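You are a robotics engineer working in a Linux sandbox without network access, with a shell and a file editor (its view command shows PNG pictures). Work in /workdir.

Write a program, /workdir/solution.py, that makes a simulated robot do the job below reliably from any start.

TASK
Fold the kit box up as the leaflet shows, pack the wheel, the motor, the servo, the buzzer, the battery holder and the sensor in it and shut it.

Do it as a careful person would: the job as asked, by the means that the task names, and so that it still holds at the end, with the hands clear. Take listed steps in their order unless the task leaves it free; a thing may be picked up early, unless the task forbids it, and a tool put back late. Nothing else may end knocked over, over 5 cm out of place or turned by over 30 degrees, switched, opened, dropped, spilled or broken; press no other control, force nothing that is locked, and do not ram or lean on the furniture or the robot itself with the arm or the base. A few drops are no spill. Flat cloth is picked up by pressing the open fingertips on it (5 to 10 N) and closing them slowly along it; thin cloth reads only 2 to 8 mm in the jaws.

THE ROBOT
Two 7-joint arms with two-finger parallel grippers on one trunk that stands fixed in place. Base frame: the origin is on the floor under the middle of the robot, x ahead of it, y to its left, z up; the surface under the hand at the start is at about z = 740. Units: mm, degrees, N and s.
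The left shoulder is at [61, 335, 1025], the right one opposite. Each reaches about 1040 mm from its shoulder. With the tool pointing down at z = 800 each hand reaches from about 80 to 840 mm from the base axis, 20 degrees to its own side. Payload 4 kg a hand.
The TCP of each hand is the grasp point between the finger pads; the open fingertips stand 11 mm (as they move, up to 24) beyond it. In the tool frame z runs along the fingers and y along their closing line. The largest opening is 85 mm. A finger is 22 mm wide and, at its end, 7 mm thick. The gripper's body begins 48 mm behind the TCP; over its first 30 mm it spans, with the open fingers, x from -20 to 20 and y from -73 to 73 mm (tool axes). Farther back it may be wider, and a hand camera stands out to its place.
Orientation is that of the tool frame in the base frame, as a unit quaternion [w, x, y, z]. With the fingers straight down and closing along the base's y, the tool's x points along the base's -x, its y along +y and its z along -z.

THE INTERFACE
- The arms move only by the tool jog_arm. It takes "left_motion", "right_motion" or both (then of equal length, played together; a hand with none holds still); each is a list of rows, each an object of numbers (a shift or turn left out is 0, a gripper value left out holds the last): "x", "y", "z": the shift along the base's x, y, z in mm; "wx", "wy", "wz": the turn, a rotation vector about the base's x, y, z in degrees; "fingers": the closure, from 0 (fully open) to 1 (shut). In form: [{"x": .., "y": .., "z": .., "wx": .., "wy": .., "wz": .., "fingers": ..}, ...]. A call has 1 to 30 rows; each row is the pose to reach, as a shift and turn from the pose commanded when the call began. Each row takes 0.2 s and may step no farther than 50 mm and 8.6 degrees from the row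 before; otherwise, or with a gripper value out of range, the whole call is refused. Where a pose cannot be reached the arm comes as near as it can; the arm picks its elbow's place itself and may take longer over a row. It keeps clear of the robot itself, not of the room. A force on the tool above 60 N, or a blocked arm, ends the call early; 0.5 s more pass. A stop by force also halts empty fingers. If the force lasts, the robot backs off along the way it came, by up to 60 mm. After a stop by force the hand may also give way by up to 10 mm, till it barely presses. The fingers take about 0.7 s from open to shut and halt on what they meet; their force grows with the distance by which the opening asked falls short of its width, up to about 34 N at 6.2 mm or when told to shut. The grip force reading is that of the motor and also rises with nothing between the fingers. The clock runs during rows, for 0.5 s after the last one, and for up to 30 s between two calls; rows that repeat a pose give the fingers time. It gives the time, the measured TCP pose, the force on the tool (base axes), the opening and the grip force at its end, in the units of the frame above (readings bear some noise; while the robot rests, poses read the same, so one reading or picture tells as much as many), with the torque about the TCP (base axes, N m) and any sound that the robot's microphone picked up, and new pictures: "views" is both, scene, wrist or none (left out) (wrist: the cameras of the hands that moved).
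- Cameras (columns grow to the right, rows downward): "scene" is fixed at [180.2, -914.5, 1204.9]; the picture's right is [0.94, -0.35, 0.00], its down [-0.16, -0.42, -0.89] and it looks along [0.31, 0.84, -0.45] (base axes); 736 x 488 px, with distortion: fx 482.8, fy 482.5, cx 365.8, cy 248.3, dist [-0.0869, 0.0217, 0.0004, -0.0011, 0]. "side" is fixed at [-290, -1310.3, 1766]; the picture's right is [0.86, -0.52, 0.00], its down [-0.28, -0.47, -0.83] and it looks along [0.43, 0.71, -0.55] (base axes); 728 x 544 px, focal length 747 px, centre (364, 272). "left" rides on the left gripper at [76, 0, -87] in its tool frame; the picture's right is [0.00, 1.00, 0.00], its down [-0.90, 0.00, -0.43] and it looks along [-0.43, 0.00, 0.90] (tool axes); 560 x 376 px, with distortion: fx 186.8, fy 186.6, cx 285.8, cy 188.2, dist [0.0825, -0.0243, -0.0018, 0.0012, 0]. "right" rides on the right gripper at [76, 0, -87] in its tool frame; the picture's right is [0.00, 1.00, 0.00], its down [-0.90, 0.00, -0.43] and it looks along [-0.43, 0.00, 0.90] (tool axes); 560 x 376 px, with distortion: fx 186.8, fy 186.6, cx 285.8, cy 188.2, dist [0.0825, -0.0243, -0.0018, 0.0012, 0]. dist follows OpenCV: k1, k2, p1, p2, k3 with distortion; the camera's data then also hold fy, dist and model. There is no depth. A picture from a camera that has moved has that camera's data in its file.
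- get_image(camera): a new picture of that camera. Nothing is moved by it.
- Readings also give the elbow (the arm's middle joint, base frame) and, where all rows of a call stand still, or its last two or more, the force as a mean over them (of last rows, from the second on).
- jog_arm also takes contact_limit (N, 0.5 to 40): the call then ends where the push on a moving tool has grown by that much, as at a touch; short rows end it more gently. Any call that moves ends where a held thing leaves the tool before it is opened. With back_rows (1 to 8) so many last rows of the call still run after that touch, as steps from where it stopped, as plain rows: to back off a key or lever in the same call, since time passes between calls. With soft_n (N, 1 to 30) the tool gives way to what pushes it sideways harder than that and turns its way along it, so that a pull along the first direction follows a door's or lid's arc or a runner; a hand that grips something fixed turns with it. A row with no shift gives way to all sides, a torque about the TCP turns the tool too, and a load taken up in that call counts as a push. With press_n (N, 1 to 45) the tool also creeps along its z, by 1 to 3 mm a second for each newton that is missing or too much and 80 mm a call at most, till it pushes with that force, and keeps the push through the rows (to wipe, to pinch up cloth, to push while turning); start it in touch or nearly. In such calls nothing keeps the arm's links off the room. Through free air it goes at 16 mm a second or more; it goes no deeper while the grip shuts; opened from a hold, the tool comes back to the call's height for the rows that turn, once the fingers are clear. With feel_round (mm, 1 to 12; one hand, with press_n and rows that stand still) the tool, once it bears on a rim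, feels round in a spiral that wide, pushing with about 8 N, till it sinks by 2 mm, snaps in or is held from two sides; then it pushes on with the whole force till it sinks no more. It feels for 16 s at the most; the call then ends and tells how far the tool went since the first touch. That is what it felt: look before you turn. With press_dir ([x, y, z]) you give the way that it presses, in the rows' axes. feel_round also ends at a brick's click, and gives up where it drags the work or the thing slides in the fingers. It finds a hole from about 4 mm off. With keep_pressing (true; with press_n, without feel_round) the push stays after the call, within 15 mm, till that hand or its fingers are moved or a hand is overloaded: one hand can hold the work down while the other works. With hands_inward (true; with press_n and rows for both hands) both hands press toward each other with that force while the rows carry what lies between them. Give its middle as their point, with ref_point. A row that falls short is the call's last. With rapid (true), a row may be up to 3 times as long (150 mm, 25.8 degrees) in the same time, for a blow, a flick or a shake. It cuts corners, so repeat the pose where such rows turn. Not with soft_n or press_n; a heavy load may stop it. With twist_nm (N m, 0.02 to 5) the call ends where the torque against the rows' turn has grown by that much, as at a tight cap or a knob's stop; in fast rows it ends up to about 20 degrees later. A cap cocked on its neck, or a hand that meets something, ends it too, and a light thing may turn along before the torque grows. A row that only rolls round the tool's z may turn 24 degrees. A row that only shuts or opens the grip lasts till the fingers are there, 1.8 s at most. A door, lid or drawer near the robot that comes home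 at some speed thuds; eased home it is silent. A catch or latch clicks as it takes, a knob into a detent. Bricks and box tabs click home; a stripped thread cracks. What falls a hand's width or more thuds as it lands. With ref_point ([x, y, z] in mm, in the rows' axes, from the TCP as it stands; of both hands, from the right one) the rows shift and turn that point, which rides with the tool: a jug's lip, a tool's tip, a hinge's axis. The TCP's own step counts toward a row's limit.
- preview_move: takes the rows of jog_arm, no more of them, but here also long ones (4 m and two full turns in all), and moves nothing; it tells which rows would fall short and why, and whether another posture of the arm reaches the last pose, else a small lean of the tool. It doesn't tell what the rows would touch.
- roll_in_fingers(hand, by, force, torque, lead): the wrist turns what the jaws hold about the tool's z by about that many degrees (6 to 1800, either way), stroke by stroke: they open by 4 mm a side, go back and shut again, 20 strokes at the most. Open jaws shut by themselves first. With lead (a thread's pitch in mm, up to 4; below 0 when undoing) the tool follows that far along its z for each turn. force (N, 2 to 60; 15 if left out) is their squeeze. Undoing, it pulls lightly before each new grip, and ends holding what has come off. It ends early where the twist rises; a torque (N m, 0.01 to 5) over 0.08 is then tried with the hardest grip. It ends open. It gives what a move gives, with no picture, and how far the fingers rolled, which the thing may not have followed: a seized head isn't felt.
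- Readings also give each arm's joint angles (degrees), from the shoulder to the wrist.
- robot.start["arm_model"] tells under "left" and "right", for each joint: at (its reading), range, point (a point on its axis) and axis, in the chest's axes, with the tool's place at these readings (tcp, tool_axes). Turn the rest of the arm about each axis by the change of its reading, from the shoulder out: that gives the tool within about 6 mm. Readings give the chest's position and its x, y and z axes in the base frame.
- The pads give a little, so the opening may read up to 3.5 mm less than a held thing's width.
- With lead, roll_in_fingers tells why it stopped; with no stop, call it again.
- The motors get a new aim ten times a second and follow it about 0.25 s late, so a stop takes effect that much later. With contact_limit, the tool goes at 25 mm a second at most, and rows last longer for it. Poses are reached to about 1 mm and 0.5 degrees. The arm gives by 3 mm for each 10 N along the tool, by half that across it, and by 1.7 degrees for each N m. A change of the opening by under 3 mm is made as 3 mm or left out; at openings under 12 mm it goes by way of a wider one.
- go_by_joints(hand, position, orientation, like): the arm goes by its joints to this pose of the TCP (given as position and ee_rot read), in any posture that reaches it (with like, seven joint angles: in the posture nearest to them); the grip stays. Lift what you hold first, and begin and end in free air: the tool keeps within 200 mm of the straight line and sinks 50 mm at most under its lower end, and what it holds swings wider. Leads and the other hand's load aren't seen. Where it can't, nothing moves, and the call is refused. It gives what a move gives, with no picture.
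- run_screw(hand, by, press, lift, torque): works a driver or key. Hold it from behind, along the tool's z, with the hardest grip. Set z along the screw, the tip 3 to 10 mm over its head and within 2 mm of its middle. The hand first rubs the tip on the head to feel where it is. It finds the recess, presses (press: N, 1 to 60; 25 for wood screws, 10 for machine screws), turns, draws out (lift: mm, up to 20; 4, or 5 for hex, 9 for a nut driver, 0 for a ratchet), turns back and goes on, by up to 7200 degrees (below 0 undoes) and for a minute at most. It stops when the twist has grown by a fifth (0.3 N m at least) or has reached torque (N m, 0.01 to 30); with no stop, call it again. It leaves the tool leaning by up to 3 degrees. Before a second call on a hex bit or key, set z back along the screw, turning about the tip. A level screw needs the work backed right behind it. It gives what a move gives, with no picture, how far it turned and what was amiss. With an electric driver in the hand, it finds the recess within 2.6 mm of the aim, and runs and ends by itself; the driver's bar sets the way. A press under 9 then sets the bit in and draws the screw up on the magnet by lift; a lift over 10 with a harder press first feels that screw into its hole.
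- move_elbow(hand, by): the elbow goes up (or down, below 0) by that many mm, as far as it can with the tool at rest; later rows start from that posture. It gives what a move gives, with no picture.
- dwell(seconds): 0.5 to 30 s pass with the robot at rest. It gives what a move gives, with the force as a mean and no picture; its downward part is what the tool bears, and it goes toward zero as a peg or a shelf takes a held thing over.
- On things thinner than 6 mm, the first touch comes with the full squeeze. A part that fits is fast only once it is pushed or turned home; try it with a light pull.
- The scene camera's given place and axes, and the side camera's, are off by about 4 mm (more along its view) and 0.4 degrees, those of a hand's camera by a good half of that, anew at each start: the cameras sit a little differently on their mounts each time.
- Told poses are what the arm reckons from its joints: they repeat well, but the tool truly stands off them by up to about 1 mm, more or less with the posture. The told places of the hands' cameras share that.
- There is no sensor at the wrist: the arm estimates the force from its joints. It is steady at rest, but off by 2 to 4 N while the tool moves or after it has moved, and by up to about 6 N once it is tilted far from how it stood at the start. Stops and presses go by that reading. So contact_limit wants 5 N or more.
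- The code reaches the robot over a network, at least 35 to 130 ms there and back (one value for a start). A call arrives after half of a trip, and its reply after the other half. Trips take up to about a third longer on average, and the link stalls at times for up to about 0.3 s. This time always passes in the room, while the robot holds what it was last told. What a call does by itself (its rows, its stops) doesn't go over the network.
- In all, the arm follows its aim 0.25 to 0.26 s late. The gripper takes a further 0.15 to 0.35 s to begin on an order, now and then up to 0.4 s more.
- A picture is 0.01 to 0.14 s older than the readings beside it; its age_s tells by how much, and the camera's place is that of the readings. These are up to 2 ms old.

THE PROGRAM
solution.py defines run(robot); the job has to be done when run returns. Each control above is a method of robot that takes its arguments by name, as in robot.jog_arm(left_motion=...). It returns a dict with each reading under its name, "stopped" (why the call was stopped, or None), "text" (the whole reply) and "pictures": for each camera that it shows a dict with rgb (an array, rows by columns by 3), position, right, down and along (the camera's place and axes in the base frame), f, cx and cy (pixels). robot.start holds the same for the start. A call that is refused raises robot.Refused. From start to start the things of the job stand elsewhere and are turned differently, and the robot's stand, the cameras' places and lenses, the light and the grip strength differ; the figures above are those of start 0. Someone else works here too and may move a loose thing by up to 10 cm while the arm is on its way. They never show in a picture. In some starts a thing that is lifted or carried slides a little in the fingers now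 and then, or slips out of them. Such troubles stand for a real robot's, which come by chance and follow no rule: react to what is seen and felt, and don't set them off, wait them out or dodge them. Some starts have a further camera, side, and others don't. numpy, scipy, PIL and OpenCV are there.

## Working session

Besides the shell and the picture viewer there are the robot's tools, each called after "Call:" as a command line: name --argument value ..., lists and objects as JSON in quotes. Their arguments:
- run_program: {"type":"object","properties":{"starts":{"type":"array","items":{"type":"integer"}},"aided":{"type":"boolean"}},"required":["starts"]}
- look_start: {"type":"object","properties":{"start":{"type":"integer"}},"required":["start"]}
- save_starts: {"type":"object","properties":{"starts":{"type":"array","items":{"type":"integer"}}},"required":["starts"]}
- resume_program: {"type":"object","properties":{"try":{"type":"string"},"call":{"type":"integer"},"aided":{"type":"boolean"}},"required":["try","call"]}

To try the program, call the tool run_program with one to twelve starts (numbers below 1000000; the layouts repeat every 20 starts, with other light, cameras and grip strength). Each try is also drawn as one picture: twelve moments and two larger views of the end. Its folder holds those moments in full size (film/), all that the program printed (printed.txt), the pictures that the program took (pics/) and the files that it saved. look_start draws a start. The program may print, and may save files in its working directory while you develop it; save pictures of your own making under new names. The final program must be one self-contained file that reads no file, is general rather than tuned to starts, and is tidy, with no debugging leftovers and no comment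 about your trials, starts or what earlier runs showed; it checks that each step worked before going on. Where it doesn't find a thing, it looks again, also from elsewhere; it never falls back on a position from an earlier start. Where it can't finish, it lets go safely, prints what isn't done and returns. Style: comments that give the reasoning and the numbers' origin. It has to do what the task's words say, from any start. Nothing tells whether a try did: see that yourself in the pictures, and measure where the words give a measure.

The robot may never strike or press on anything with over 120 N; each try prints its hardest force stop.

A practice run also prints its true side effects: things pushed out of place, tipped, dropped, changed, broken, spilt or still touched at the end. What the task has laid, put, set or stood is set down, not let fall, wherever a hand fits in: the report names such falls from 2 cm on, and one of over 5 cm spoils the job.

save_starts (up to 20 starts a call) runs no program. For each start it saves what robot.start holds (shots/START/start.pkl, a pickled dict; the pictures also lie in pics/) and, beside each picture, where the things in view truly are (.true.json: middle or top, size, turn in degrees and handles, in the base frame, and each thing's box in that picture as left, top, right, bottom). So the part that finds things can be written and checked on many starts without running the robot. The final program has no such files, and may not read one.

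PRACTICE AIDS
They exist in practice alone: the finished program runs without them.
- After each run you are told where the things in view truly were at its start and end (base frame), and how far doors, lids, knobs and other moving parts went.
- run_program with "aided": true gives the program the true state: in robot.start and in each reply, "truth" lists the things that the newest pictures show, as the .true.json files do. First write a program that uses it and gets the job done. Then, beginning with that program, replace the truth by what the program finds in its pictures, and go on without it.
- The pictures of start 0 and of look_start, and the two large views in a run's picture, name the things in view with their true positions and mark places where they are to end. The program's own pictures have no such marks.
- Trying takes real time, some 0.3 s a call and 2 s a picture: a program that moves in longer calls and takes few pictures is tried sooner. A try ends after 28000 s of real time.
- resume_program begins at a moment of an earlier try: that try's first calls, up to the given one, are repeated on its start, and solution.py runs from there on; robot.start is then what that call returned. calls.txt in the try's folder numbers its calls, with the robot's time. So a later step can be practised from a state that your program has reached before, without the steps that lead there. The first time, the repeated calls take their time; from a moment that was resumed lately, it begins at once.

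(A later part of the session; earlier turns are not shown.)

```bash
cd /workdir && ls src dev && cat dev/bk.sh && cat src/f_fold.py
```

```text
dev:
bk.sh
c1.py
c2.py
c3.py
c4.py
c5.py
c6.py
dbg.py
dry.py
dry2.py
e1.py
e10.py
e11.py
e12.py
e13.py
e14.py
e15.py
e16.py
e17.py
e18.py
e19.py
e2.py
e20.py
e21.py
e22.py
e23.py
e24.py
e25.py
e3.py
e4.py
e5.py
e6.py
e7.py
e8.py
e9.py
ed.py
f_fold_low.py
final_083.py
fu.sh
h1.py
h2.py
lib0.py
lib1.py
lib2.py
lib3.py
lib4.py
lk.py
mkat.py
mont.py
o1.py
off.py
p1.py
p10.py
p11.py
p12.py
p13.py
p2.py
p3.py
p4.py
p5.py
p6.py
p7.py
p8.py
p9.py
pk.py
reach.py
s1.py
t1.py
t2.py
t3.py
t4.py
t5.py
t6.py
tr.py
vis.py
vs.py
vt.py

src:
a_base.py
b_box.py
c_see.py
d_parts.py
e_arm.py
f_fold.py
f_pack.py
g_run.py
# bk.sh run offset : back-wall test, one call for each waypoint
cd /workdir; ./mkd '' '' $1 back; cat >> solution.py <<E
def run(robot):
    global SPY; SPY=spy=Spy(robot,RESUME[1]); j=restore(spy,RESUME[2]); spy.job=j; spy.step='x'
    mv=j.move; k=[0]
    def move(side,*poses,**o):
        for p in poses:
            mv(side,p,**o)
            if side=='right' and p.position[2]>25 and p.axes[2,2]>-.999:
                F=j.arms.force('right'),j.arms.force('left'); spy.things.clear()
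                for c in CAMS:
                    try: cv2.imwrite(f'v{spy.n}_{c}.png',np.asarray(spy.get_image(camera=c)['pictures'][c]['rgb'])[...,::-1])
                    except spy.Refused: pass
                t=spy.things.get('kit box lid'); b=None
                if t:
                    y=j.box.local(vec(*t['centre'][:2]))[1]+91.5; z=t['centre'][2]-741.5; l=t['now']
                    b=round(np.degrees(np.arctan2(z,-y)-np.arctan2(86*sin(l),53.5+86*cos(l))))
                bx=spy.things.get('kit box',{})
                log(spy.n,'back',b,spy.things.get('kit box back wall',{}).get('now'),'lid',t and t['now'],'flap',spy.things.get('kit box lid flap',{}).get('now'),'ears',[spy.things.get(f'kit box {e} back ear',{}).get('now') for e in('left','right')],'box',bx.get('centre'),bx.get('tilt'),np.round(F).astype(int).tolist())
    $2
    j.move=move
    try: j.raise_back(); log('stands',j.lid_stands())
    except Exception: log('FAIL',traceback.format_exc()[-600:])
E
# ---------------------------------------------------------------------------- poses on the box

def outward(angle):
    """The way a back panel runs that stands `angle` degrees up from flat."""
    return vec(0, -cos(angle), sin(angle))


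def inward(angle):
    """The normal of that panel's inner face."""
    return vec(0, sin(angle), cos(angle))


def on_lid(back, lid, way, off=0.0):
    """The point `way` up the lid's middle and `off` to its inside, at these hinge angles."""
    return (vec(0, -FLOOR_Y, HALF) + WALL * outward(back) + way * outward(back + lid)
            + off * inward(back + lid))


def forward(angle):
    """The way a front panel runs that stands `angle` degrees up from flat."""
    return vec(0, cos(angle), sin(angle))


def on_front(front, top, inner, way, off=0.0):
    """The point `way` down the inner wall and `off` to its outside; angles are from flat."""
    return (vec(0, FLOOR_Y, HALF) + WALL * forward(front) + TOP * forward(top)
            + way * forward(inner) + off * forward(inner - 90))


def jaws(first, second):
    """Both fingertips' inner edges at two points of the YZ plane, the camera to the far side."""
    y = unit(second - first)
    return tips((first + second) / 2, axes_from(y, np.cross(EX, y)), np.linalg.norm(second - first))


def astride_lid(lid, way=60):
    """One fingertip behind the upright back wall, the other `way` up the lid at this angle."""
    return jaws(on_lid(90, lid, way, -HALF), vec(0, -FLOOR_Y - 2 * HALF, 44))


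def behind_lid(z):
    """The shut fingers beyond the reach of the open lid, slanting so as to pass under it."""
    return tips(vec(0, -360, z), axes_from(-inward(60), -outward(60)), y=-13)


def tucking(y, z):
    """The upper corners of the open fingertips at this place before the flap.

    Leaning by 48 degrees, the fingers pass between the lid's edge and the wall's top.
    """
    return tips(vec(0, y, z), down(90, -48), OPEN, x=-PAD)


# Ways to pin the floor, each leaning away from where the other hand works.  Spread fingers also
# keep the box from turning when its lid is pushed sideways.
HOLD_AT_FRONT = "left", tips(vec(0, 55, 2 * HALF), down(0, -35))
HOLD_AT_BACK = "right", tips(vec(0, -50, 2 * HALF), down(0, 35))
HOLD_SPREAD = "left", tips(vec(0, 15, 2 * HALF), down(90, -10), 80, x=PAD)


class Rake:
    """Poses of the two fingertips, side by side along a panel's free edge."""

    def __init__(self, foot, out, along, camera_out=False, gap=OPEN):
        self.foot, self.out, self.along, self.gap = foot, out, along, gap
        self.camera = 1 if camera_out else -1

    def at(self, way, z, lean=0.0, other=None):
        """The leading corners `way` out from the foot at height z; the second may be elsewhere."""
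        half = (self.gap / 2 + 3.5) * self.along  # to the middle of a 7 mm finger
        first, second = (self.foot + w * self.out + h * EZ + side
                         for (w, h), side in (((way, z), half), (other or (way, z), -half)))
        y = unit(first - second)
        y = y * np.sign(y @ np.cross(-EZ, self.camera * self.out))
        z = -(cos(lean) * EZ + sin(lean) * self.out)
        return tips((first + second) / 2, axes_from(y, unit(z - y * (y @ z))), self.gap,
                    x=-self.camera * PAD)

    def under(self, hinge, edge, angle, lean, below, beyond):
        """The fingers carrying the edge of a strip that stands `angle` up from its hinge.

        Their tips lie `below` the edge, and their faces press `beyond` it.
        """
        length = edge - hinge
        return self.at(hinge + length * cos(angle) - below * sin(lean) - beyond * cos(lean),
                       HALF + length * sin(angle) - below * cos(lean) + beyond * sin(lean), lean)


# ---------------------------------------------------------------------------- folding

# The waypoints below follow the arcs of the cutting pattern's panels, and keep fingers and palm
# (whose sizes the task gives) a few mm from the panels that aren't meant.  They ask for a few mm
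# more than a touch wherever a push is wanted, as the arm gives by 1.5 to 3 mm for each 10 N.

# This card springs back: bent to a peak and held for 4 s, it rests at about 0.65 (peak - 12).
# So a panel that is to stand square is bent to some 150 degrees.
SET_TIME = 4.0
LOW = -0.5  # fingertips at this height graze the table, and so meet the whole of a card's edge
STAGGER = 8.0  # keeps the second finger off an edge, though the first gives way by some 4 mm
TRUE_FIT = 0.5  # a true fit finds more than this share of the outline, a false one about a third
FAIR_FIT = 0.4  # enough to go on with, as shade and the hands may hide edges


def rest_angle(peak):
    return 0.65 * (peak - 12)


class Folder:
    """The steps of the leaflet, with the looks that guide and check them."""

    def __init__(self, robot):
        self.arms = Arms(robot)
        self.mounts = dict.fromkeys(HANDS, np.zeros(6))
        self.box = None
        self.first_x = None  # where the blank lay: beyond that, the leaflet may stand
        self.room = None  # where the blank is to be folded

    def move(self, side, *poses, **options):
        return self.arms.move({side: [pose.on(self.box) for pose in poses]}, **options)

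    def travel(self, side, pose):
        self.arms.travel(side, pose.on(self.box))

    # ---- looking

    def view_from(self, side, x, y, z, azimuth):
        self.travel(side, tips(vec(x, y, z), down(azimuth), OPEN))
        return self.arms.view(side)

    def go_aside(self, side, higher=0):
        """Takes a hand to where it overlooks its end of the box and is out of the other's way.

        The front end grows shorter as it is rolled, and the back end taller as it is raised.
        """
        if side == "left":
            y, z, azimuth = (80, 170, 90) if self.box["inner"] > 60 else (160, 150, -90)
        else:
            y, z, azimuth = (-210, 300, 90) if self.box["back"] > 5 else (-150, 150, 90)
        self.travel(side, tips(vec(0, y, z + higher), down(azimuth), OPEN))

    def overview(self, side, higher=0):
        self.go_aside(side, higher)
        return self.arms.view(side)

    def expect(self, changes):
        self.box = self.box.changed(changes)

    def look(self, views, *hinges, spans=(0, 30, 110)):
        """Finds the box anew with the angles of these hinges; returns the share of outline found.

        The search grows wider till it spans the 10 cm by which someone may have moved the box.
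        """
        springy = {"back": 10, "lid": 10, "flap": 4} if self.box["back"] > 5 else {}
        free = {"x": 5, "y": 5, "yaw": 2, **springy, **dict.fromkeys(hinges, 10)}
        best, most = self.box, 0.3
        for span in spans:
            guess = search_near(self.box, views, self.mounts, span) if span else self.box
            box, _, found = fit_box(guess, views, self.mounts, free)
            # A wider search has more chances to go wrong, so it has to do clearly better.
            if found > most + 0.05:
                best, most = box, found
            if found > TRUE_FIT:
                break
        self.box = best
        return most

    def locate(self, side):
        """Looks for the box, from higher up if need be: no step begins on a guess."""
        if not any(self.look([self.overview(side, higher)]) > FAIR_FIT for higher in (0, 50, 100)):
            raise GiveUp("the box isn't to be seen as it should be")

    def folded(self, views, goal, slack=25):
        """Whether these hinges have come to their angles, rather than stopped on the way there."""
        before = {hinge: self.box[hinge] for hinge in goal}
        panels = list({panel for hinge in goal for panel in family(hinge)})
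        self.expect(goal)
        self.look(views, *goal, spans=(0, 30))

        def rating(box):
            return likeness(box, views, self.mounts, panels, 2)
        short = max((self.box.changed({hinge: before[hinge] + k * (goal[hinge] - before[hinge])
                                       for hinge in goal}) for k in np.arange(0, 0.71, 0.05)),
                    key=rating)
        # A panel seen edge on shows little either way; four more edge samples are real evidence.
        if rating(short) > rating(self.box) + 4:
            self.box = short
        return (self.look(views, *goal) > FAIR_FIT
                and all(abs(self.box[hinge] - goal[hinge]) < slack for hinge in goal))

    def lies_at(self, side, x, y):
        """Whether a slide has brought the box near enough to its place for both arms to reach."""
        self.look([self.overview(side)])
        return np.hypot(self.box["x"] - x, self.box["y"] - y) < 35 and abs(self.box["yaw"]) < 15

    # ---- finding the blank and making room for the work

    def find(self):
        """Finds the blank from where the right hand starts, or else from elsewhere on its side."""
        place = {"x": 10, "y": 10, "yaw": 3}
        for lookout in (None, (450, -200), (400, -420), (450, 0)):
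            if lookout:
                self.arms.travel("right", tips(vec(*lookout, TABLE + 300), down(90), OPEN))
            views = [self.arms.view("right")]
            self.box = find_blank(views, self.mounts)
            if fit_box(self.box, views, self.mounts, place)[2] < 0.3:
                continue
            # Views from three sides also tell how the camera sits on its mount.
            views += [self.view_from("right", 0, y, 160, azimuth)
                      for y, azimuth in ((-60, -50), (-130, 20), (-30, 120))]
            box, mounts, found = fit_box(self.box, views, self.mounts, place, calibrate=["right"])
            if found > TRUE_FIT + 0.1:
                self.box, self.mounts, self.first_x = box, mounts, box["x"]
                # The far side's fingers need 30 mm beyond the blank, the front ones 255 mm before
                # its middle; the left arm has room to work with that middle below y = -140.
                board = board_edge(box, views, mounts, min(self.first_x + 35, 450))
                self.room = min(self.first_x - 30, 450), min(board - 255, -140)
                return
        raise GiveUp("the flat box isn't to be seen")

    def aim_left_camera(self):
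        """Tells how the left camera sits on its mount, from the blank as the right one saw it."""
        self.look([self.view_from("right", 0, -230, 160, 90)])
        views = [self.view_from("left", x, 110, 160, azimuth)
                 for x, azimuth in ((40, -150), (-10, 0))]
        _, self.mounts, _ = fit_box(self.box, views, self.mounts, {"x": 0.5, "y": 0.5, "yaw": 0.1},
                                    calibrate=["left"])

    def make_room(self):
        """Slides the blank square to the robot, and clear of the parts' board and the leaflet."""
        goal = self.box.changed({"x": self.room[0], "y": self.room[1], "yaw": 0})
        touch = {"left": tips(vec(0, 55, 2 * HALF + 5), down(0, -25)),
                 "right": tips(vec(0, -260, 2 * HALF + 5), down(0, 25))}
        for side in ("right", "left"):
            self.travel(side, touch[side].raised(100))
        self.arms.move({side: [pose.on(self.box)] for side, pose in touch.items()})
        self.arms.slide({side: pose.on(goal) for side, pose in touch.items()})
        self.box = goal
        for side in HANDS:
            self.arms.lift(side, 60)

    def draw_out(self):
        """Slides the box out with the holding hand: its near side is too close to the shoulder.

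        The raised far side has freed 53 mm of the table, of which this takes 35.
        """
        shift = min(self.first_x + 35, 460) - self.box["x"]
        if shift > 15:
            self.arms.let_go("left", 0)
            self.arms.slide({"left": self.arms.aim["left"].shifted(shift * EX)})
            self.expect({"x": self.box["x"] + shift})
            self.arms.lift("left", 70)

    def wing_room(self):
        """Where the right hand reaches both wings without folding its elbow to the end."""
        return min(self.first_x + 65, 455), -195

    def shift_box(self):
        """Takes the box by its locked front wall and slides it to where the wings are turned."""
        self.release()
        grip = tips(vec(0, FLOOR_Y - TOP / 2, 25), down(0))
        self.travel("left", grip.opened(50).raised(80))
        self.move("left", grip.opened(50))
        self.move("left", grip)
        self.expect(dict(zip(("x", "y", "yaw"), (*self.wing_room(), 0))))
        self.move("left", grip, step=15, twist=2)
        self.move("left", grip.opened(40))
        self.move("left", grip.opened(40).raised(80))

    # ---- holding the box while the other hand works

    def release(self):
        for side in list(self.arms.holding):
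            self.arms.let_go(side, 100)
            self.go_aside(side)

    def pin(self, side, pose, force):
        """Has this hand take over, and press the box down at this pose."""
        self.release()
< truncated lines 392-509 >
...with a light push; a hard one would buckle the strip.
        self.move("left", *(rake.under(FLOOR_Y, FRONT_EDGE, *row) for row in (
            (10, 15, 12, 4), (16, 25, 14, 3), (25, 25, 16, 3), (40, 25, 18, 3), (55, 25, 20, 3))),
            rake.at(110, 62, 25), rake.at(97, 42, 25), rake.at(92, 40, 25), step=8)
        self.arms.wait(SET_TIME)
        self.move("left", rake.at(150, 40, 25), rake.at(190, 70, 25), rake.at(190, 130, 25),
                  step=20)

    def crease_roll(self):
        """Grips the inner wall up to the wall top and bends both over, away from the ears."""
        def grip(front, bend, gap, way=0):
            # The fingertips, 24.2 mm beyond the TCP, then end half way across the wall top.
            inner = front + bend
            return Pose(on_front(front, inner, inner, 20.7 + way), down(0, inner - 90), gap)
        self.hold_floor(*HOLD_AT_BACK)
        self.travel("left", grip(50, 0, 42, 90))
        self.move("left", grip(50, 0, 42))
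        self.move("left", grip(50, 0, 0))
        self.move("left", *(grip(front, bend, 0) for front, bend in (
            (48, 15), (45, 30), (40, 50), (30, 75), (20, 95), (15, 108))), step=10, twist=4)
        self.arms.wait(SET_TIME)
        self.move("left", grip(25, 60, 0), step=10, twist=4)
        self.move("left", grip(25, 60, 34))
        self.move("left", grip(25, 60, 34, 80))

    def roll_front(self):
        """Pushes the wall upright, rolls the inner wall over the ears and pinches it home."""
        def push(front, bend, way, tilt, top, into):
            # The finger's back thickens from 7 to 13 mm; its most forward corner does the pushing.
            inner, y = front + bend, forward(180 - tilt)
            corners = (0 * y, 7 * y, 13 * y - 6 * np.cross(EX, y))
            lead = max(-corner @ forward(inner - 90) for corner in corners)
            return on_front(front, front + top, inner, way, HALF + lead - into)

        def leaning(point):
            return jaws(point - 50 * forward(135), point)

        def pinch(gap, z):
            return jaws(vec(0, FLOOR_Y + HALF, z), vec(0, FLOOR_Y + HALF - gap, z))
        self.hold_floor(*HOLD_AT_BACK)
        self.travel("left", leaning(vec(0, 190, 130)))
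        self.move("left", leaning(vec(0, 185, 60)))
        self.move("left", *(leaning(push(front, bend, 35, 45, bend - 6, 1)) for front, bend in (
            (30, 64), (45, 68), (60, 74), (72, 82), (80, 90))), step=8)
        # One finger now backs the wall while the other takes the inner wall down.
        self.move("left", *(jaws(vec(0, 93.5, z), push(90, bend, 36, 0, 90, 2)) for bend, z in (
            (100, 36), (112, 30), (125, 30), (140, 30))), twist=4)
        # Repeated rows give the fingers time, so that they close by degrees as they go deeper.
        self.move("left", *[pinch(30, 25)] * 2, step=4)
        for gap, z in ((40, 10), (40, 5), (24, 5), (18, 5)):
            self.move("left", *[pinch(gap, z)] * 3)
        self.move("left", *[pinch(10, 5).opened(0)] * 6)
        # Wall, ear and inner wall are 9 mm of card; more means that something is caught.
        rolled = self.arms.gap("left") < 12
        self.move("left", pinch(10, 5).opened(34))
        self.move("left", pinch(10, 75).opened(34))
        if rolled:
            self.press_tabs_home()

    def press_tabs_home(self):
        """Presses on the wall's top, in the middle and else over each tab, till both have clicked.

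        Aiming 12 mm below the top gives about 40 N.
        """
        for x in (0, -45, 45):
            if self.arms.clicks < 2:
                self.move("left", tips(vec(x, 86, 75), down(0)))
                self.move("left", *[tips(vec(x, 86, z), down(0))
                                    for z in (56, 53, 50, 47, 44) for _ in range(5)])
                self.move("left", tips(vec(x, 86, 75), down(0)))

    def front_locked(self):
        """Locked, the roll has known angles, and it draws the sides square by their ears."""
        self.arms.lift("left", 40)
        views = [self.view_from("left", 0, 150, 170, 0)]
        locked = {"front": 89.5, "top": 94, "inner": 85}
        if self.arms.clicks >= 2:
            self.expect({hinge: 90 for s in (-1, 1) for hinge in family(("side", s))})
        if not (self.folded(views, locked, 20) and self.arms.clicks >= 2):
            return False
        self.expect(locked)
        return True

    # ---- steps 7 and 8: back wall, wings and flap

    def raise_back(self):
        """Stands the back wall up and creases the lid's hinge by bending it over the box."""
        rake = Rake(vec(0, 0, 0), -EY, EX)
        at_end = partial(rake.under, FLOOR_Y, BACK_EDGE - 0.5)

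        def on_back(lid, way, lean):
            _, y, z = on_lid(90, lid, way, -HALF)
            return rake.at(-y, z, lean)
        self.hold_front(35, 30)
        self.look([self.view_from("right", 0, -220, 170, 90)])
        self.travel("right", rake.at(BACK_EDGE + 7, 110))
        self.get_under("right", rake, BACK_EDGE, 5, 12)
        self.move("right", *(at_end(*row) for row in (
            (3, 5, 10, 4), (6, 15, 11, 3), (10, 25, 13, 2), (20, 25, 15, 1), (35, 25, 18, 0),
            (50, 20, 20, 0), (65, 15, 22, 0), (80, 10, 22, 0))), step=12)
        # At 58 degrees the flap is still clear of the holding hand.
        over = [on_back(*row) for row in ((0, 190, 10), (15, 185, 20), (30, 165, 28),
                                          (45, 140, 28), (58, 125, 25))]
        self.move("right", *over, step=15)
        self.arms.wait(SET_TIME)
        self.move("right", *over[-2::-1], *(at_end(angle, 10, 22, 0) for angle in (80, 70, 60)),
                  at_end(60, 10, -40, -30), step=35)
        self.arms.lift("right", 50)

    def lid_stands(self):
        """Both hinges spring back, and the lid's weight takes a few degrees more."""
        return self.folded([self.view_from("right", 0, -210, 300, 90)], {"back": 44, "lid": 27}, 20)

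    def fold_wing(self, s):
        self.hold_floor(*HOLD_SPREAD)
        if self.box["wing", s] < 45:
            self.turn_wing(s)
            self.look([self.overview("right")], ("wing", s))
        self.pinch_wing(s)

    def wing_frame(self, s):
        """A wing's hinge at the lid's foot, with the ways outward, inward and up the lid."""
        back, lid = self.box["back"], self.box["lid"]
        return on_lid(back, lid, 0) + s * 92 * EX, s * EX, inward(back + lid), outward(back + lid)

    def turn_wing(self, s, peak=125):
        """Grips a wing from above and turns it in, as far as the hand clears the lid."""
        foot, out, inside, up = self.wing_frame(s)
        tilt = 0 if s > 0 else 8

        def grip(angle, gap, way=0):
            # 29 mm out and 131 mm up the lid, the pads lie wholly on the wing.
            radial = cos(angle) * out + sin(angle) * inside
            z = -(cos(tilt) * up + sin(tilt) * radial)
            x = s * (cos(tilt) * radial - sin(tilt) * up)
            return Pose(foot + 29 * radial + (131 + way) * up - tip_depth(0) * z,
                        axes_from(np.cross(z, x), z), gap)
        self.travel("right", grip(0, OPEN, 90))
        self.move("right", grip(0, OPEN))
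        self.move("right", grip(0, 0))
        self.move("right", *(grip(angle, 0) for angle in np.linspace(0, peak, 6)), step=15)
        self.arms.wait(SET_TIME)
        rest = rest_angle(peak)
        self.move("right", grip(100, 0), grip(rest, 0))
        self.move("right", grip(rest, 25))
        self.move("right", grip(rest, 25, 100))
        # The hand's body has pressed the flap back a little meanwhile.
        self.expect({("wing", s): 70, "flap": -10})

    def pinch_wing(self, s, peak=160):
        """Squeezes a wing against the lid, so that it rests square and will enter the box."""
        foot, out, inside, up = self.wing_frame(s)

        def astride(p, q, clear, way=131):
            """One fingertip p out from the hinge and q off the lid, the other `clear` behind it."""
            # The farther in the fingers are, the more they lean, to keep the palm off the flap.
            lean = np.interp(p, [-35, 26], [26, 10])
            z, x = -(cos(lean) * up + sin(lean) * out), cos(lean) * out - sin(lean) * up
            gap = q + HALF + clear
            return tips(foot + p * out + (q - gap / 2) * inside + way * up,
                        axes_from(np.cross(z, -x), z), gap, x=PAD)

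        def squeezed(angle):
            return astride(36 * cos(angle) + HALF * sin(angle),
                           36 * sin(angle) - HALF * cos(angle), 0)
        # The springy lid is seen to about 7 mm: the outer finger passes its edge well clear of it.
        self.travel("right", astride(30, 25, 20, 225))
        self.move("right", astride(30, 25, 20))
        for pose in (astride(-10, 25, 20), astride(-13, 25, 10), astride(-17, 25, 0), squeezed(145),
                     squeezed(peak)):
            self.move("right", pose, step=10)
        self.arms.wait(SET_TIME)
        self.move("right", squeezed(128), astride(-5, 32, 5), astride(22, 32, 12),
                  astride(22, 32, 12, 230), step=20)

    def wing_is_square(self, s):
        """A wing that spreads by more than 6 degrees would come down on the side's top."""
        return (self.folded([self.overview("right")], {("wing", s): 91}, 20)
                and self.box["wing", s] > 84)

    def turn_flap(self):
        """Grips the flap and bends it in, lowering the lid so that the hand stays upright."""
        def grip(back, lid, flap, gap, way=0):
            angle = back + lid + flap
            return Pose(on_lid(back, lid, LID) + (42 + way) * outward(angle),
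                        down(0, 90 - angle), gap)
        self.hold_front(35, 30)
        self.locate("right")
        now = self.box["back"], self.box["lid"], max(self.box["flap"], 0)
        self.travel("right", grip(*now, OPEN, 60))
        self.move("right", grip(*now, OPEN, -5))
        self.move("right", grip(*now, 0))
        self.move("right", grip(35, 28, 30, 0), grip(22, 26, 70, 0), grip(10, 22, 106, 0),
                  step=20, twist=6)
        self.arms.wait(SET_TIME)
        self.move("right", grip(25, 26, 80, 0), grip(44, 28, 60, 0), step=20, twist=5)
        self.arms.wait(2)
        self.move("right", grip(30, 28, 60, 0))
        self.move("right", grip(30, 28, 60, 51))
        self.move("right", grip(30, 28, 60, 51, 70))
        # Having been lowered, the lid now lies well back and leaves the box open from above.
        self.expect({"back": 16, "lid": 25})

    # ---- step 9: the lid

    def shut_lid(self):
        self.travel("right", behind_lid(240))
        if self.box["back"] < 70:
            self.swing_lid_over()
        else:
            # An earlier try has left the lid over the box.
            self.travel("left", tucking(125, 170))
            self.move("right", astride_lid(66).shifted(vec(0, -30, 80)),
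                      astride_lid(66).shifted(vec(0, -15, 0)))
        for _ in range(TRIES):
            self.tuck_flap()
            if self.press_lid():
                break
        self.move("right", astride_lid(88, 66).shifted(vec(0, -4, 6)),
                  astride_lid(88, 66).shifted(vec(0, -30, 80)))

    def swing_lid_over(self):
        """Pushes lid and back wall up from behind, and ends with a finger on each."""
        def finger(point, slope, gap=0.0, corner=(0, 0)):
            """The leading finger's corner (out from its pad, back from its tip) at a point."""
            axes = axes_from(-inward(slope), -outward(slope))
            return tips(point, axes, gap, y=-gap / 2 - corner[0]).backed(-corner[1])

        def under_edge(angle, slope, deep):
            # With its hinge bent by 25 degrees, the lid ends 220 mm from the back wall's foot.
            return finger(vec(0, -FLOOR_Y, HALF) + 220 * outward(angle), slope, 0, (13, deep))

        def push(back, lid, way, slope, gap=0.0):
            meet = back + lid - slope
            corner = max(((0, 0), (7, 0), (13, 6)),
                         key=lambda c: c[0] * cos(meet) - c[1] * sin(meet))
            return finger(on_lid(back, lid, way, -HALF), slope, gap, corner)
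        self.hold_front(48, 25)
        self.move("right", behind_lid(30), under_edge(10, 60, 15))
        self.move("right", *(under_edge(angle, slope, 18) for angle, slope in (
            (25, 60), (40, 60), (55, 60), (70, 58), (85, 55))),
            push(60, 38, 120, 52), push(62, 36, 45, 50), step=20)
        # Pushed near its hinge, the lid takes the back wall upright before it bends over.
        for row in ((75, 32, 45, 52), (90, 30, 45, 58), (90, 42, 50, 62), (90, 50, 55, 66, 40),
                    (90, 62, 60, 68, 80)):
            self.move("right", push(*row), step=10)
        self.move("right", astride_lid(66), step=10)
        self.arms.let_go("left", 0)
        self.move("left", tucking(125, 80))

    def tuck_flap(self):
        """Holds the flap bent 15 degrees past square while the lid brings its edge into the box.

        Bent just square, the edge would come down on the wall's top.
        """
        self.move("left", tucking(125, 125))
        self.move("right", astride_lid(72), step=10)
        self.move("left", tucking(100, 103), tucking(68, 92), step=6)
        for y, z, lid in ((71, 77, 84), (76, 75, 88)):
            self.arms.move({"left": [tucking(y, z).on(self.box)],
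                            "right": [astride_lid(lid).on(self.box)]}, step=3)
        self.move("left", tucking(115, 95))
        self.move("right", astride_lid(88, 66), step=3)

    def press_lid(self):
        """Presses the lid home; that takes about 3 N, so a stop at 14 N means a caught flap."""
        def on_top(z):
            return tips(vec(0, 72, z), down(90, -25), OPEN, x=PAD)
        self.move("left", tucking(115, 115), on_top(110))
        home = self.arms.feel_down("left", on_top(54).on(self.box), 14) < 6
        self.arms.wait(1)
        self.move("left", on_top(130))
        return home

    def is_shut(self):
        """A lid that stands up hides the far side's top edge, one that lies back the back wall's.

        A shut box shows nearly all of both; a quarter is allowed for shade.
        """
        self.travel("right", behind_lid(240))
        view = self.view_from("left", -90, -20, 170, 90)
        self.expect({"back": 88, "lid": 92, "flap": 87})
        shut, *_ = fit_box(self.box, [view], self.mounts, {"x": 5, "y": 5, "yaw": 2})
        if all(outline_found(shut, view, self.mounts["left"], panels) > 0.75
               for panels in ([("side", 1)], ["back", "lid"])):
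            return True
        self.box = max((self.box.changed({"back": back, "lid": lid})
                        for back in range(16, 89, 4) for lid in range(24, 85, 4)),
                       key=lambda box: likeness(box, [view], self.mounts, reach=2))
        if self.look([view]) < FAIR_FIT:
            raise GiveUp("the lid isn't shut, and how it stands can't be made out")
        return False
```

```bash
cd /workdir && cat src/a_base.py src/b_box.py
```

```text
"""Folds the kit box as its leaflet shows, packs the six parts and shuts the lid.

Units are mm, degrees, N and s.  Most poses are given in the box frame: its origin is on the
table under the middle of the box's floor, Y points to the front wall (the one that rolls over),
X to the far side and Z up.
"""
import re
from contextlib import suppress
from functools import partial

import cv2
import numpy as np
from scipy import ndimage
from scipy.spatial.transform import Rotation

HANDS = ("left", "right")
TABLE = 740.0  # the table's height, from the task
EX, EY, EZ = np.eye(3)
TRIES = 3  # for each step


class GiveUp(Exception):
    """The job can't go on safely."""


# ---------------------------------------------------------------------------- geometry

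def vec(*values):
    return np.array(values, float)


def unit(v):
    return v / np.linalg.norm(v, axis=-1, keepdims=True)


def sin(angle):
    return np.sin(np.radians(angle))


def cos(angle):
    return np.cos(np.radians(angle))


def wrap(angle, period=360):
    return (angle + period / 2) % period - period / 2


def turn(axis, angle):
    """The matrix of a turn about a unit axis."""
    k = np.array([[0, -axis[2], axis[1]], [axis[2], 0, -axis[0]], [-axis[1], axis[0], 0]])
    return np.eye(3) + sin(angle) * k + (1 - cos(angle)) * k @ k


def turned(points, yaw):
    """Points of the plane, turned about its origin."""
    return points @ turn(EZ, yaw)[:2, :2].T


def from_rotvec(rotvec):
    return Rotation.from_rotvec(rotvec, degrees=True).as_matrix()


def to_rotvec(matrix):
    return Rotation.from_matrix(matrix).as_rotvec(degrees=True)


# ---------------------------------------------------------------------------- the box

# These sizes, and those of the cutting pattern, are measured on rectified pictures of the blank.
HALF = 1.5  # half the card's thickness; the hinges lie at this height
FLOOR_X, FLOOR_Y = 96.5, 91.5  # from the floor's middle to its hinges
SIDE = 52.5  # from a side's hinge to its free edge
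WALL, TOP, LID = 53.5, 6.5, 172.0  # between the hinges of a wall, the wall top and the lid
FRONT_EDGE, BACK_EDGE = 203.0, 361.0  # from the floor's middle to the flat blank's ends


def both_halves(half):
    return half + [(-x, y) for x, y in reversed(half)]


def cutting_pattern():
    """Each panel's parent, a point on its hinge, its way out from there and its flat outline.

    In the panels' names, s is 1 on the far side and -1 on the near one, e is 1 at the front end
    and -1 at the back.
    """
    panels = {
        "floor": (None, None, None, both_halves([(96.5, -91.5), (96.5, 91.5)])),
        "front": ("floor", (0, 91.5), EY, both_halves([(96.5, 91.5), (96.5, 145)])),
        "top": ("front", (0, 145), EY, both_halves([(94, 145), (94, 151.5)])),
        "inner": ("top", (0, 151.5), EY, both_halves([(94, 151.5), (91, 203)])),
        "back": ("floor", (0, -91.5), -EY, both_halves([(96.5, -145), (96.5, -91.5)])),
        "lid": ("back", (0, -145), -EY, both_halves([(92, -317), (92, -145)])),
        "flap": ("lid", (0, -317), -EY, both_halves([(75.5, -361.5), (86.5, -317)])),
    }
    for s in (-1, 1):
        def mirrored(points, e=1):
            return [(s * x, e * y) for x, y in points]
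        panels["side", s] = ("floor", (s * 96.5, 0), s * EX, mirrored(
            [(96.5, -88), (149.3, -88), (149.3, 88), (96.5, 88)]))
        for e in (-1, 1):
            panels["ear", s, e] = (("side", s), (0, e * 88), e * EY, mirrored(
                [(99.5, 88), (147.5, 88), (147.5, 129.5), (137.5, 148), (99.5, 148)], e))
        panels["wing", s] = ("lid", (s * 92, 0), s * EX, mirrored(
            [(92, -150), (105, -155), (117, -166), (127, -181), (136.5, -200), (136.5, -294.5),
             (92, -309.5)]))
    return panels


PANELS = cutting_pattern()
HINGES = [name for name in PANELS if name != "floor"]


class Box:
    """The box's place (x, y, z, yaw) and the angle of each hinge, 0 being flat."""

    def __init__(self, x, y, yaw):
        self.values = {"x": x, "y": y, "z": TABLE, "yaw": yaw, **dict.fromkeys(HINGES, 0.0)}

    def __getitem__(self, key):
        return self.values[key]

    def changed(self, changes):
        box = Box(0, 0, 0)
        box.values = {**self.values, **changes}
        return box

    @property
    def origin(self):
        return vec(self["x"], self["y"], self["z"])

    @property
    def axes(self):
        return turn(EZ, self["yaw"])

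    def local(self, place):
        """The box-frame X and Y of a place on the table."""
        return turned(place - self.origin[:2], -self["yaw"])

    def placed(self, x, y):
        """The place on the table that has this X and Y in the box frame."""
        return self.origin[:2] + turned(vec(x, y), self["yaw"])

    def frames(self):
        """For each panel, the turn and shift that take its flat mid-plane to the base frame."""
        frames = {"floor": (self.axes, self.origin + HALF * EZ)}
        for name in HINGES:
            parent, hinge, out, _ = PANELS[name]
            r, t = frames[parent]
            fold, hinge = turn(vec(out[1], -out[0], 0), self[name]), vec(*hinge, 0)
            frames[name] = (r @ fold, t + r @ (hinge - fold @ hinge))
        return frames


def panel_sides(name):
    """Yields the ends and the outward normal of each side of a panel's outline."""
    corners = np.array([(*p, 0) for p in PANELS[name][3]], float)
    for a, b in zip(corners, np.roll(corners, -1, 0)):
        out = unit(np.cross(b - a, EZ))
        yield a, b, out * np.sign(out @ (a - corners.mean(0)))


def panel_faces(name):
    """The panel as a convex slab: the normals and offsets of its faces."""
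    faces = [(out, out @ a) for a, _, out in panel_sides(name)] + [(EZ, HALF), (-EZ, HALF)]
    return np.array([n for n, _ in faces]), np.array([d for _, d in faces])


def edge_samples():
    """Points 7 mm apart on every panel's outline, with what is known of each."""
    rows = []
    for index, name in enumerate(PANELS):
        for a, b, out in panel_sides(name):
            length = np.linalg.norm(b - a)
            own_hinge = name != "floor" and out @ PANELS[name][2] < -0.99 and abs(
                out @ (a - vec(*PANELS[name][1], 0))) < 0.1
            count = int(length // 7) if length > 12 else 0
            for k in range(count):
                rows.append((index, a + (b - a) * (k + 0.5) / count, unit(b - a), out, own_hinge))
    return [np.array(column) for column in zip(*rows)]


FACES = {name: panel_faces(name) for name in PANELS}
EDGE_PANEL, EDGE_POINT, EDGE_ALONG, EDGE_OUT, EDGE_IS_HINGE = edge_samples()


def first_hit(frames, eye, points):
    """How far from the eye the ray towards each point first meets the box (inf if never)."""
    rays, nearest = unit(points - eye), np.full(len(points), np.inf)
    for name, (r, t) in frames.items():
        normals, offsets = FACES[name]
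        slope = rays @ r @ normals.T + 1e-12
        reach = (offsets - normals @ ((eye - t) @ r)) / slope
        enter = np.where(slope < 0, reach, 0).max(1)
        leave = np.where(slope > 0, reach, np.inf).min(1)
        nearest = np.minimum(nearest, np.where(enter < leave, enter, np.inf))
    return nearest
```

```bash
cd /workdir && sed -n 240,372p src/f_fold.py; cat src/g_run.py
```

```text
    def draw_out(self):
        """Slides the box out with the holding hand: its near side is too close to the shoulder.

        The raised far side has freed 53 mm of the table, of which this takes 35.
        """
        shift = min(self.first_x + 35, 460) - self.box["x"]
        if shift > 15:
            self.arms.let_go("left", 0)
            self.arms.slide({"left": self.arms.aim["left"].shifted(shift * EX)})
            self.expect({"x": self.box["x"] + shift})
            self.arms.lift("left", 70)

    def wing_room(self):
        """Where the right hand reaches both wings without folding its elbow to the end."""
        return min(self.first_x + 65, 455), -195

    def shift_box(self):
        """Takes the box by its locked front wall and slides it to where the wings are turned."""
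        self.release()
        grip = tips(vec(0, FLOOR_Y - TOP / 2, 25), down(0))
        self.travel("left", grip.opened(50).raised(80))
        self.move("left", grip.opened(50))
        self.move("left", grip)
        self.expect(dict(zip(("x", "y", "yaw"), (*self.wing_room(), 0))))
        self.move("left", grip, step=15, twist=2)
        self.move("left", grip.opened(40))
        self.move("left", grip.opened(40).raised(80))

    # ---- holding the box while the other hand works

    def release(self):
        for side in list(self.arms.holding):
            self.arms.let_go(side, 100)
            self.go_aside(side)

    def pin(self, side, pose, force):
        """Has this hand take over, and press the box down at this pose."""
        self.release()
        self.locate(side)
        self.travel(side, pose.raised(90))
        self.move(side, pose.raised(8))
        self.arms.hold(side, force)
        if self.arms.pose(side).position[2] < pose.on(self.box).position[2] - 15:
            raise Mishap("the holding fingers have slipped off")

    def hold_floor(self, side, pose):
        """35 N give the friction to bear the 15 N or so that bend a crease."""
        if side not in self.arms.holding:
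            self.pin(side, pose, 35)
            self.locate("left" if side == "right" else "right")

    def hold_front(self, tilt, force):
        """Pins the locked front wall with the open left fingers, leaning away from the lid.

        Its top is only 7 mm wide.  Set a little askew, one of the fingers is sure to land on it.
        """
        axes = turn(EZ, 3.5) @ down(90, -tilt)
        self.pin("left", tips(vec(0, 90, 56), axes, OPEN, x=PAD), force)

    # ---- lifting an edge off the table

    def feel_edge(self, side, rake, edge):
        """Corrects the box's place by a touch on an edge, which is surer than the cameras' 3 mm."""
        touch = rake.at(edge - 4, LOW, other=(edge - 4 + STAGGER, LOW))
        self.move(side, rake.at(edge + 5, LOW, other=(edge + 5 + STAGGER, LOW)), touch, step=5)
        out = self.box.axes @ rake.out
        short = (self.arms.pose(side).position - touch.on(self.box).position) @ out
        # Set askew, the finger meets the edge 1 mm before its middle gets there.
        if short > 1.5:
            x, y, _ = self.box.origin + (short - 5) * out
            self.expect({"x": x, "y": y})

    def get_under(self, side, rake, edge, squeeze, rise):
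        """Gets both fingertips below an edge that lies flat on the table.

        One finger presses against the edge and lifts it by friction, the other takes it over
        lower down, and the first then follows.
        """
        near, far = edge - squeeze, edge - squeeze + STAGGER
        self.move(side, *(rake.at(edge + 6, z, other=(edge + 6 + STAGGER, z)) for z in (90, 8)))
        self.feel_edge(side, rake, edge)
        self.move(side, rake.at(near, LOW, other=(far, LOW)), step=5)
        self.move(side, rake.at(near, rise, other=(far, LOW)),
                  *(rake.at(*first, other=(near, LOW))
                    for first in ((near, rise), (far, rise), (far, LOW), (near, LOW))), step=2.7)

    # ---- the leaflet's steps 2 and 3: sides and ears

    def fold_side(self, s):
        self.hold_floor(*HOLD_AT_FRONT)
        if s < 0:
            self.draw_out()
            self.hold_floor(*HOLD_AT_FRONT)
        self.travel("right", tips(vec(s * 150, -20, 130), down(0), OPEN))
        self.raise_side(s)
        self.crease_side(s)

    def raise_side(self, s):
        """Carries the side's edge up and just past square, so that it stays off the table."""
        # The holding hand leans 4 N against the push to come.
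        self.arms.ease("left", -4 * s * self.box.axes[:, 0])
        rake = Rake(vec(s * FLOOR_X, -20, 0), s * EX, EY, camera_out=s > 0)

        def carrying(angle, below, beyond):
            return rake.at(SIDE * cos(angle) + HALF * sin(angle) - beyond,
                           HALF + SIDE * sin(angle) - HALF * cos(angle) - below)
        self.get_under("right", rake, SIDE, 7, 9)
        self.move("right", *(carrying(*row) for row in (
            (15, 7, 7), (25, 8, 6), (35, 8, 5), (50, 11, 3), (70, 12, 2), (100, 14, 2))), step=6)
        self.move("right", rake.at(SIDE + 3, 22))

    def crease_side(self, s):
        """Pushes the side over, 10 mm below its edge, with shut fingers that fit into the box."""
        rake = Rake(vec(s * FLOOR_X, -35, 0), s * EX, EY, camera_out=s > 0, gap=0)
        # The arm gives more on the far side, and so is asked for more there.
        peak, radius = 155 if s < 0 else 163, SIDE - 10

        def arc(angle):
            return rake.at(radius * cos(angle) + HALF * sin(angle),
                           HALF + radius * sin(angle) - HALF * cos(angle))
        # The finger climbs with the edge: pushed level, a side under 45 degrees would jam on it.
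        self.move("right", rake.at(SIDE + 3, 22), rake.at(50, 14), rake.at(29, 33), rake.at(17, 39),
                  *map(arc, np.linspace(90, peak, 7)), step=12)
        self.arms.wait(SET_TIME + 1)
        self.move("right", *map(arc, np.linspace(peak - 15, 80, 5)), rake.at(radius, 35),
                  rake.at(SIDE, 100), step=25)
        # Pressed on the flat ends of the blank meanwhile, the ears are left bent outward.
        self.expect({("ear", s, -1): -12, ("ear", s, 1): -12})

    def turn_ear_in(self, s, e, peak=148):
        """Grips an ear near its end, 46 mm from the hinge, and swings it in like a door."""
        def grip(angle, gap):
# ---------------------------------------------------------------------------- the job


class Job(Packer):
    def steps(self):
        """Yields each step's name, what does it, and what tells whether it has worked.

        The angles looked for are those to which the creases spring back.
        """
        def seen_from(side, goal):
            return lambda: self.folded([self.overview(side)], goal)

        def seen_in_profile(goal):
            return lambda: self.folded([self.view_from("left", 0, 150, 170, 0)], goal)
        sides = {1: "far", -1: "near"}
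        yield "finding the box", self.find, lambda: self.room is not None
        yield ("finding the box with the left camera", self.aim_left_camera,
               lambda: self.look([self.arms.view("left")]) > TRUE_FIT)
        yield "making room", self.make_room, lambda: self.lies_at("right", *self.room)
        for s, name in sides.items():
            yield (f"the {name} side", partial(self.fold_side, s),
                   seen_from("right", {("side", s): 86}))
        for e, end, side in ((-1, "back", "right"), (1, "front", "left")):
            for s, name in sides.items():
                yield (f"the {name} {end} ear", partial(self.turn_ear_in, s, e),
                       seen_from(side, {("ear", s, e): 86}))
        yield "the front wall", self.raise_front, seen_in_profile({"front": 48})
        yield "creasing its top", self.crease_roll, seen_in_profile({"front": 30, "top": 53})
        yield "rolling and locking it", self.roll_front, self.front_locked
        yield "the back wall and lid", self.raise_back, self.lid_stands
        yield "moving the box", self.shift_box, lambda: self.lies_at("left", *self.wing_room())
        for s, name in sides.items():
            yield (f"the lid's {name} wing", partial(self.fold_wing, s),
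                   partial(self.wing_is_square, s))
        yield ("the lid's flap", self.turn_flap,
               lambda: self.folded([self.view_from("right", 0, -240, 280, 0)], {"flap": 60}))
        for part in PARTS:
            yield (f"packing the {part.name}", partial(self.pack, part),
                   partial(self.lies_packed, part))
        yield ("keeping all six parts in", self.pack_strays,
               lambda: all(map(self.lies_packed, PARTS)))
        yield "shutting the lid", self.shut_lid, self.is_shut

    def free_hands(self):
        """The working hand goes first, so that the box is still held as it draws back."""
        for side in sorted(HANDS, key=lambda side: side in self.arms.holding):
            with suppress(Mishap):
                self.arms.free(side)
            with suppress(Mishap):
                self.arms.lift(side, max(TABLE + 150 - self.arms.aim[side].position[2], 0))

    def do(self, name, action, check):
        for _ in range(TRIES):
            try:
                action()
            except Mishap as mishap:
                print("Freeing the hands:", mishap)
                self.free_hands()
            with suppress(Mishap):
                if check():
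                    return
                print(f"Not yet right: {name}.")
                # The next try takes a new hold, and so begins with a new look.
                self.release()
        raise GiveUp(f"it hasn't worked in {TRIES} tries")


def run(robot):
    job = Job(robot)
    steps = list(job.steps())
    for index, (name, action, check) in enumerate(steps):
        try:
            job.do(name, action, check)
        except GiveUp as reason:
            job.free_hands()
            print(f"Stopped at {name}: {reason}.")
            print("Not done:", "; ".join(step[0] for step in steps[index:]))
            return
    print("The box is folded, packed and shut.")
```

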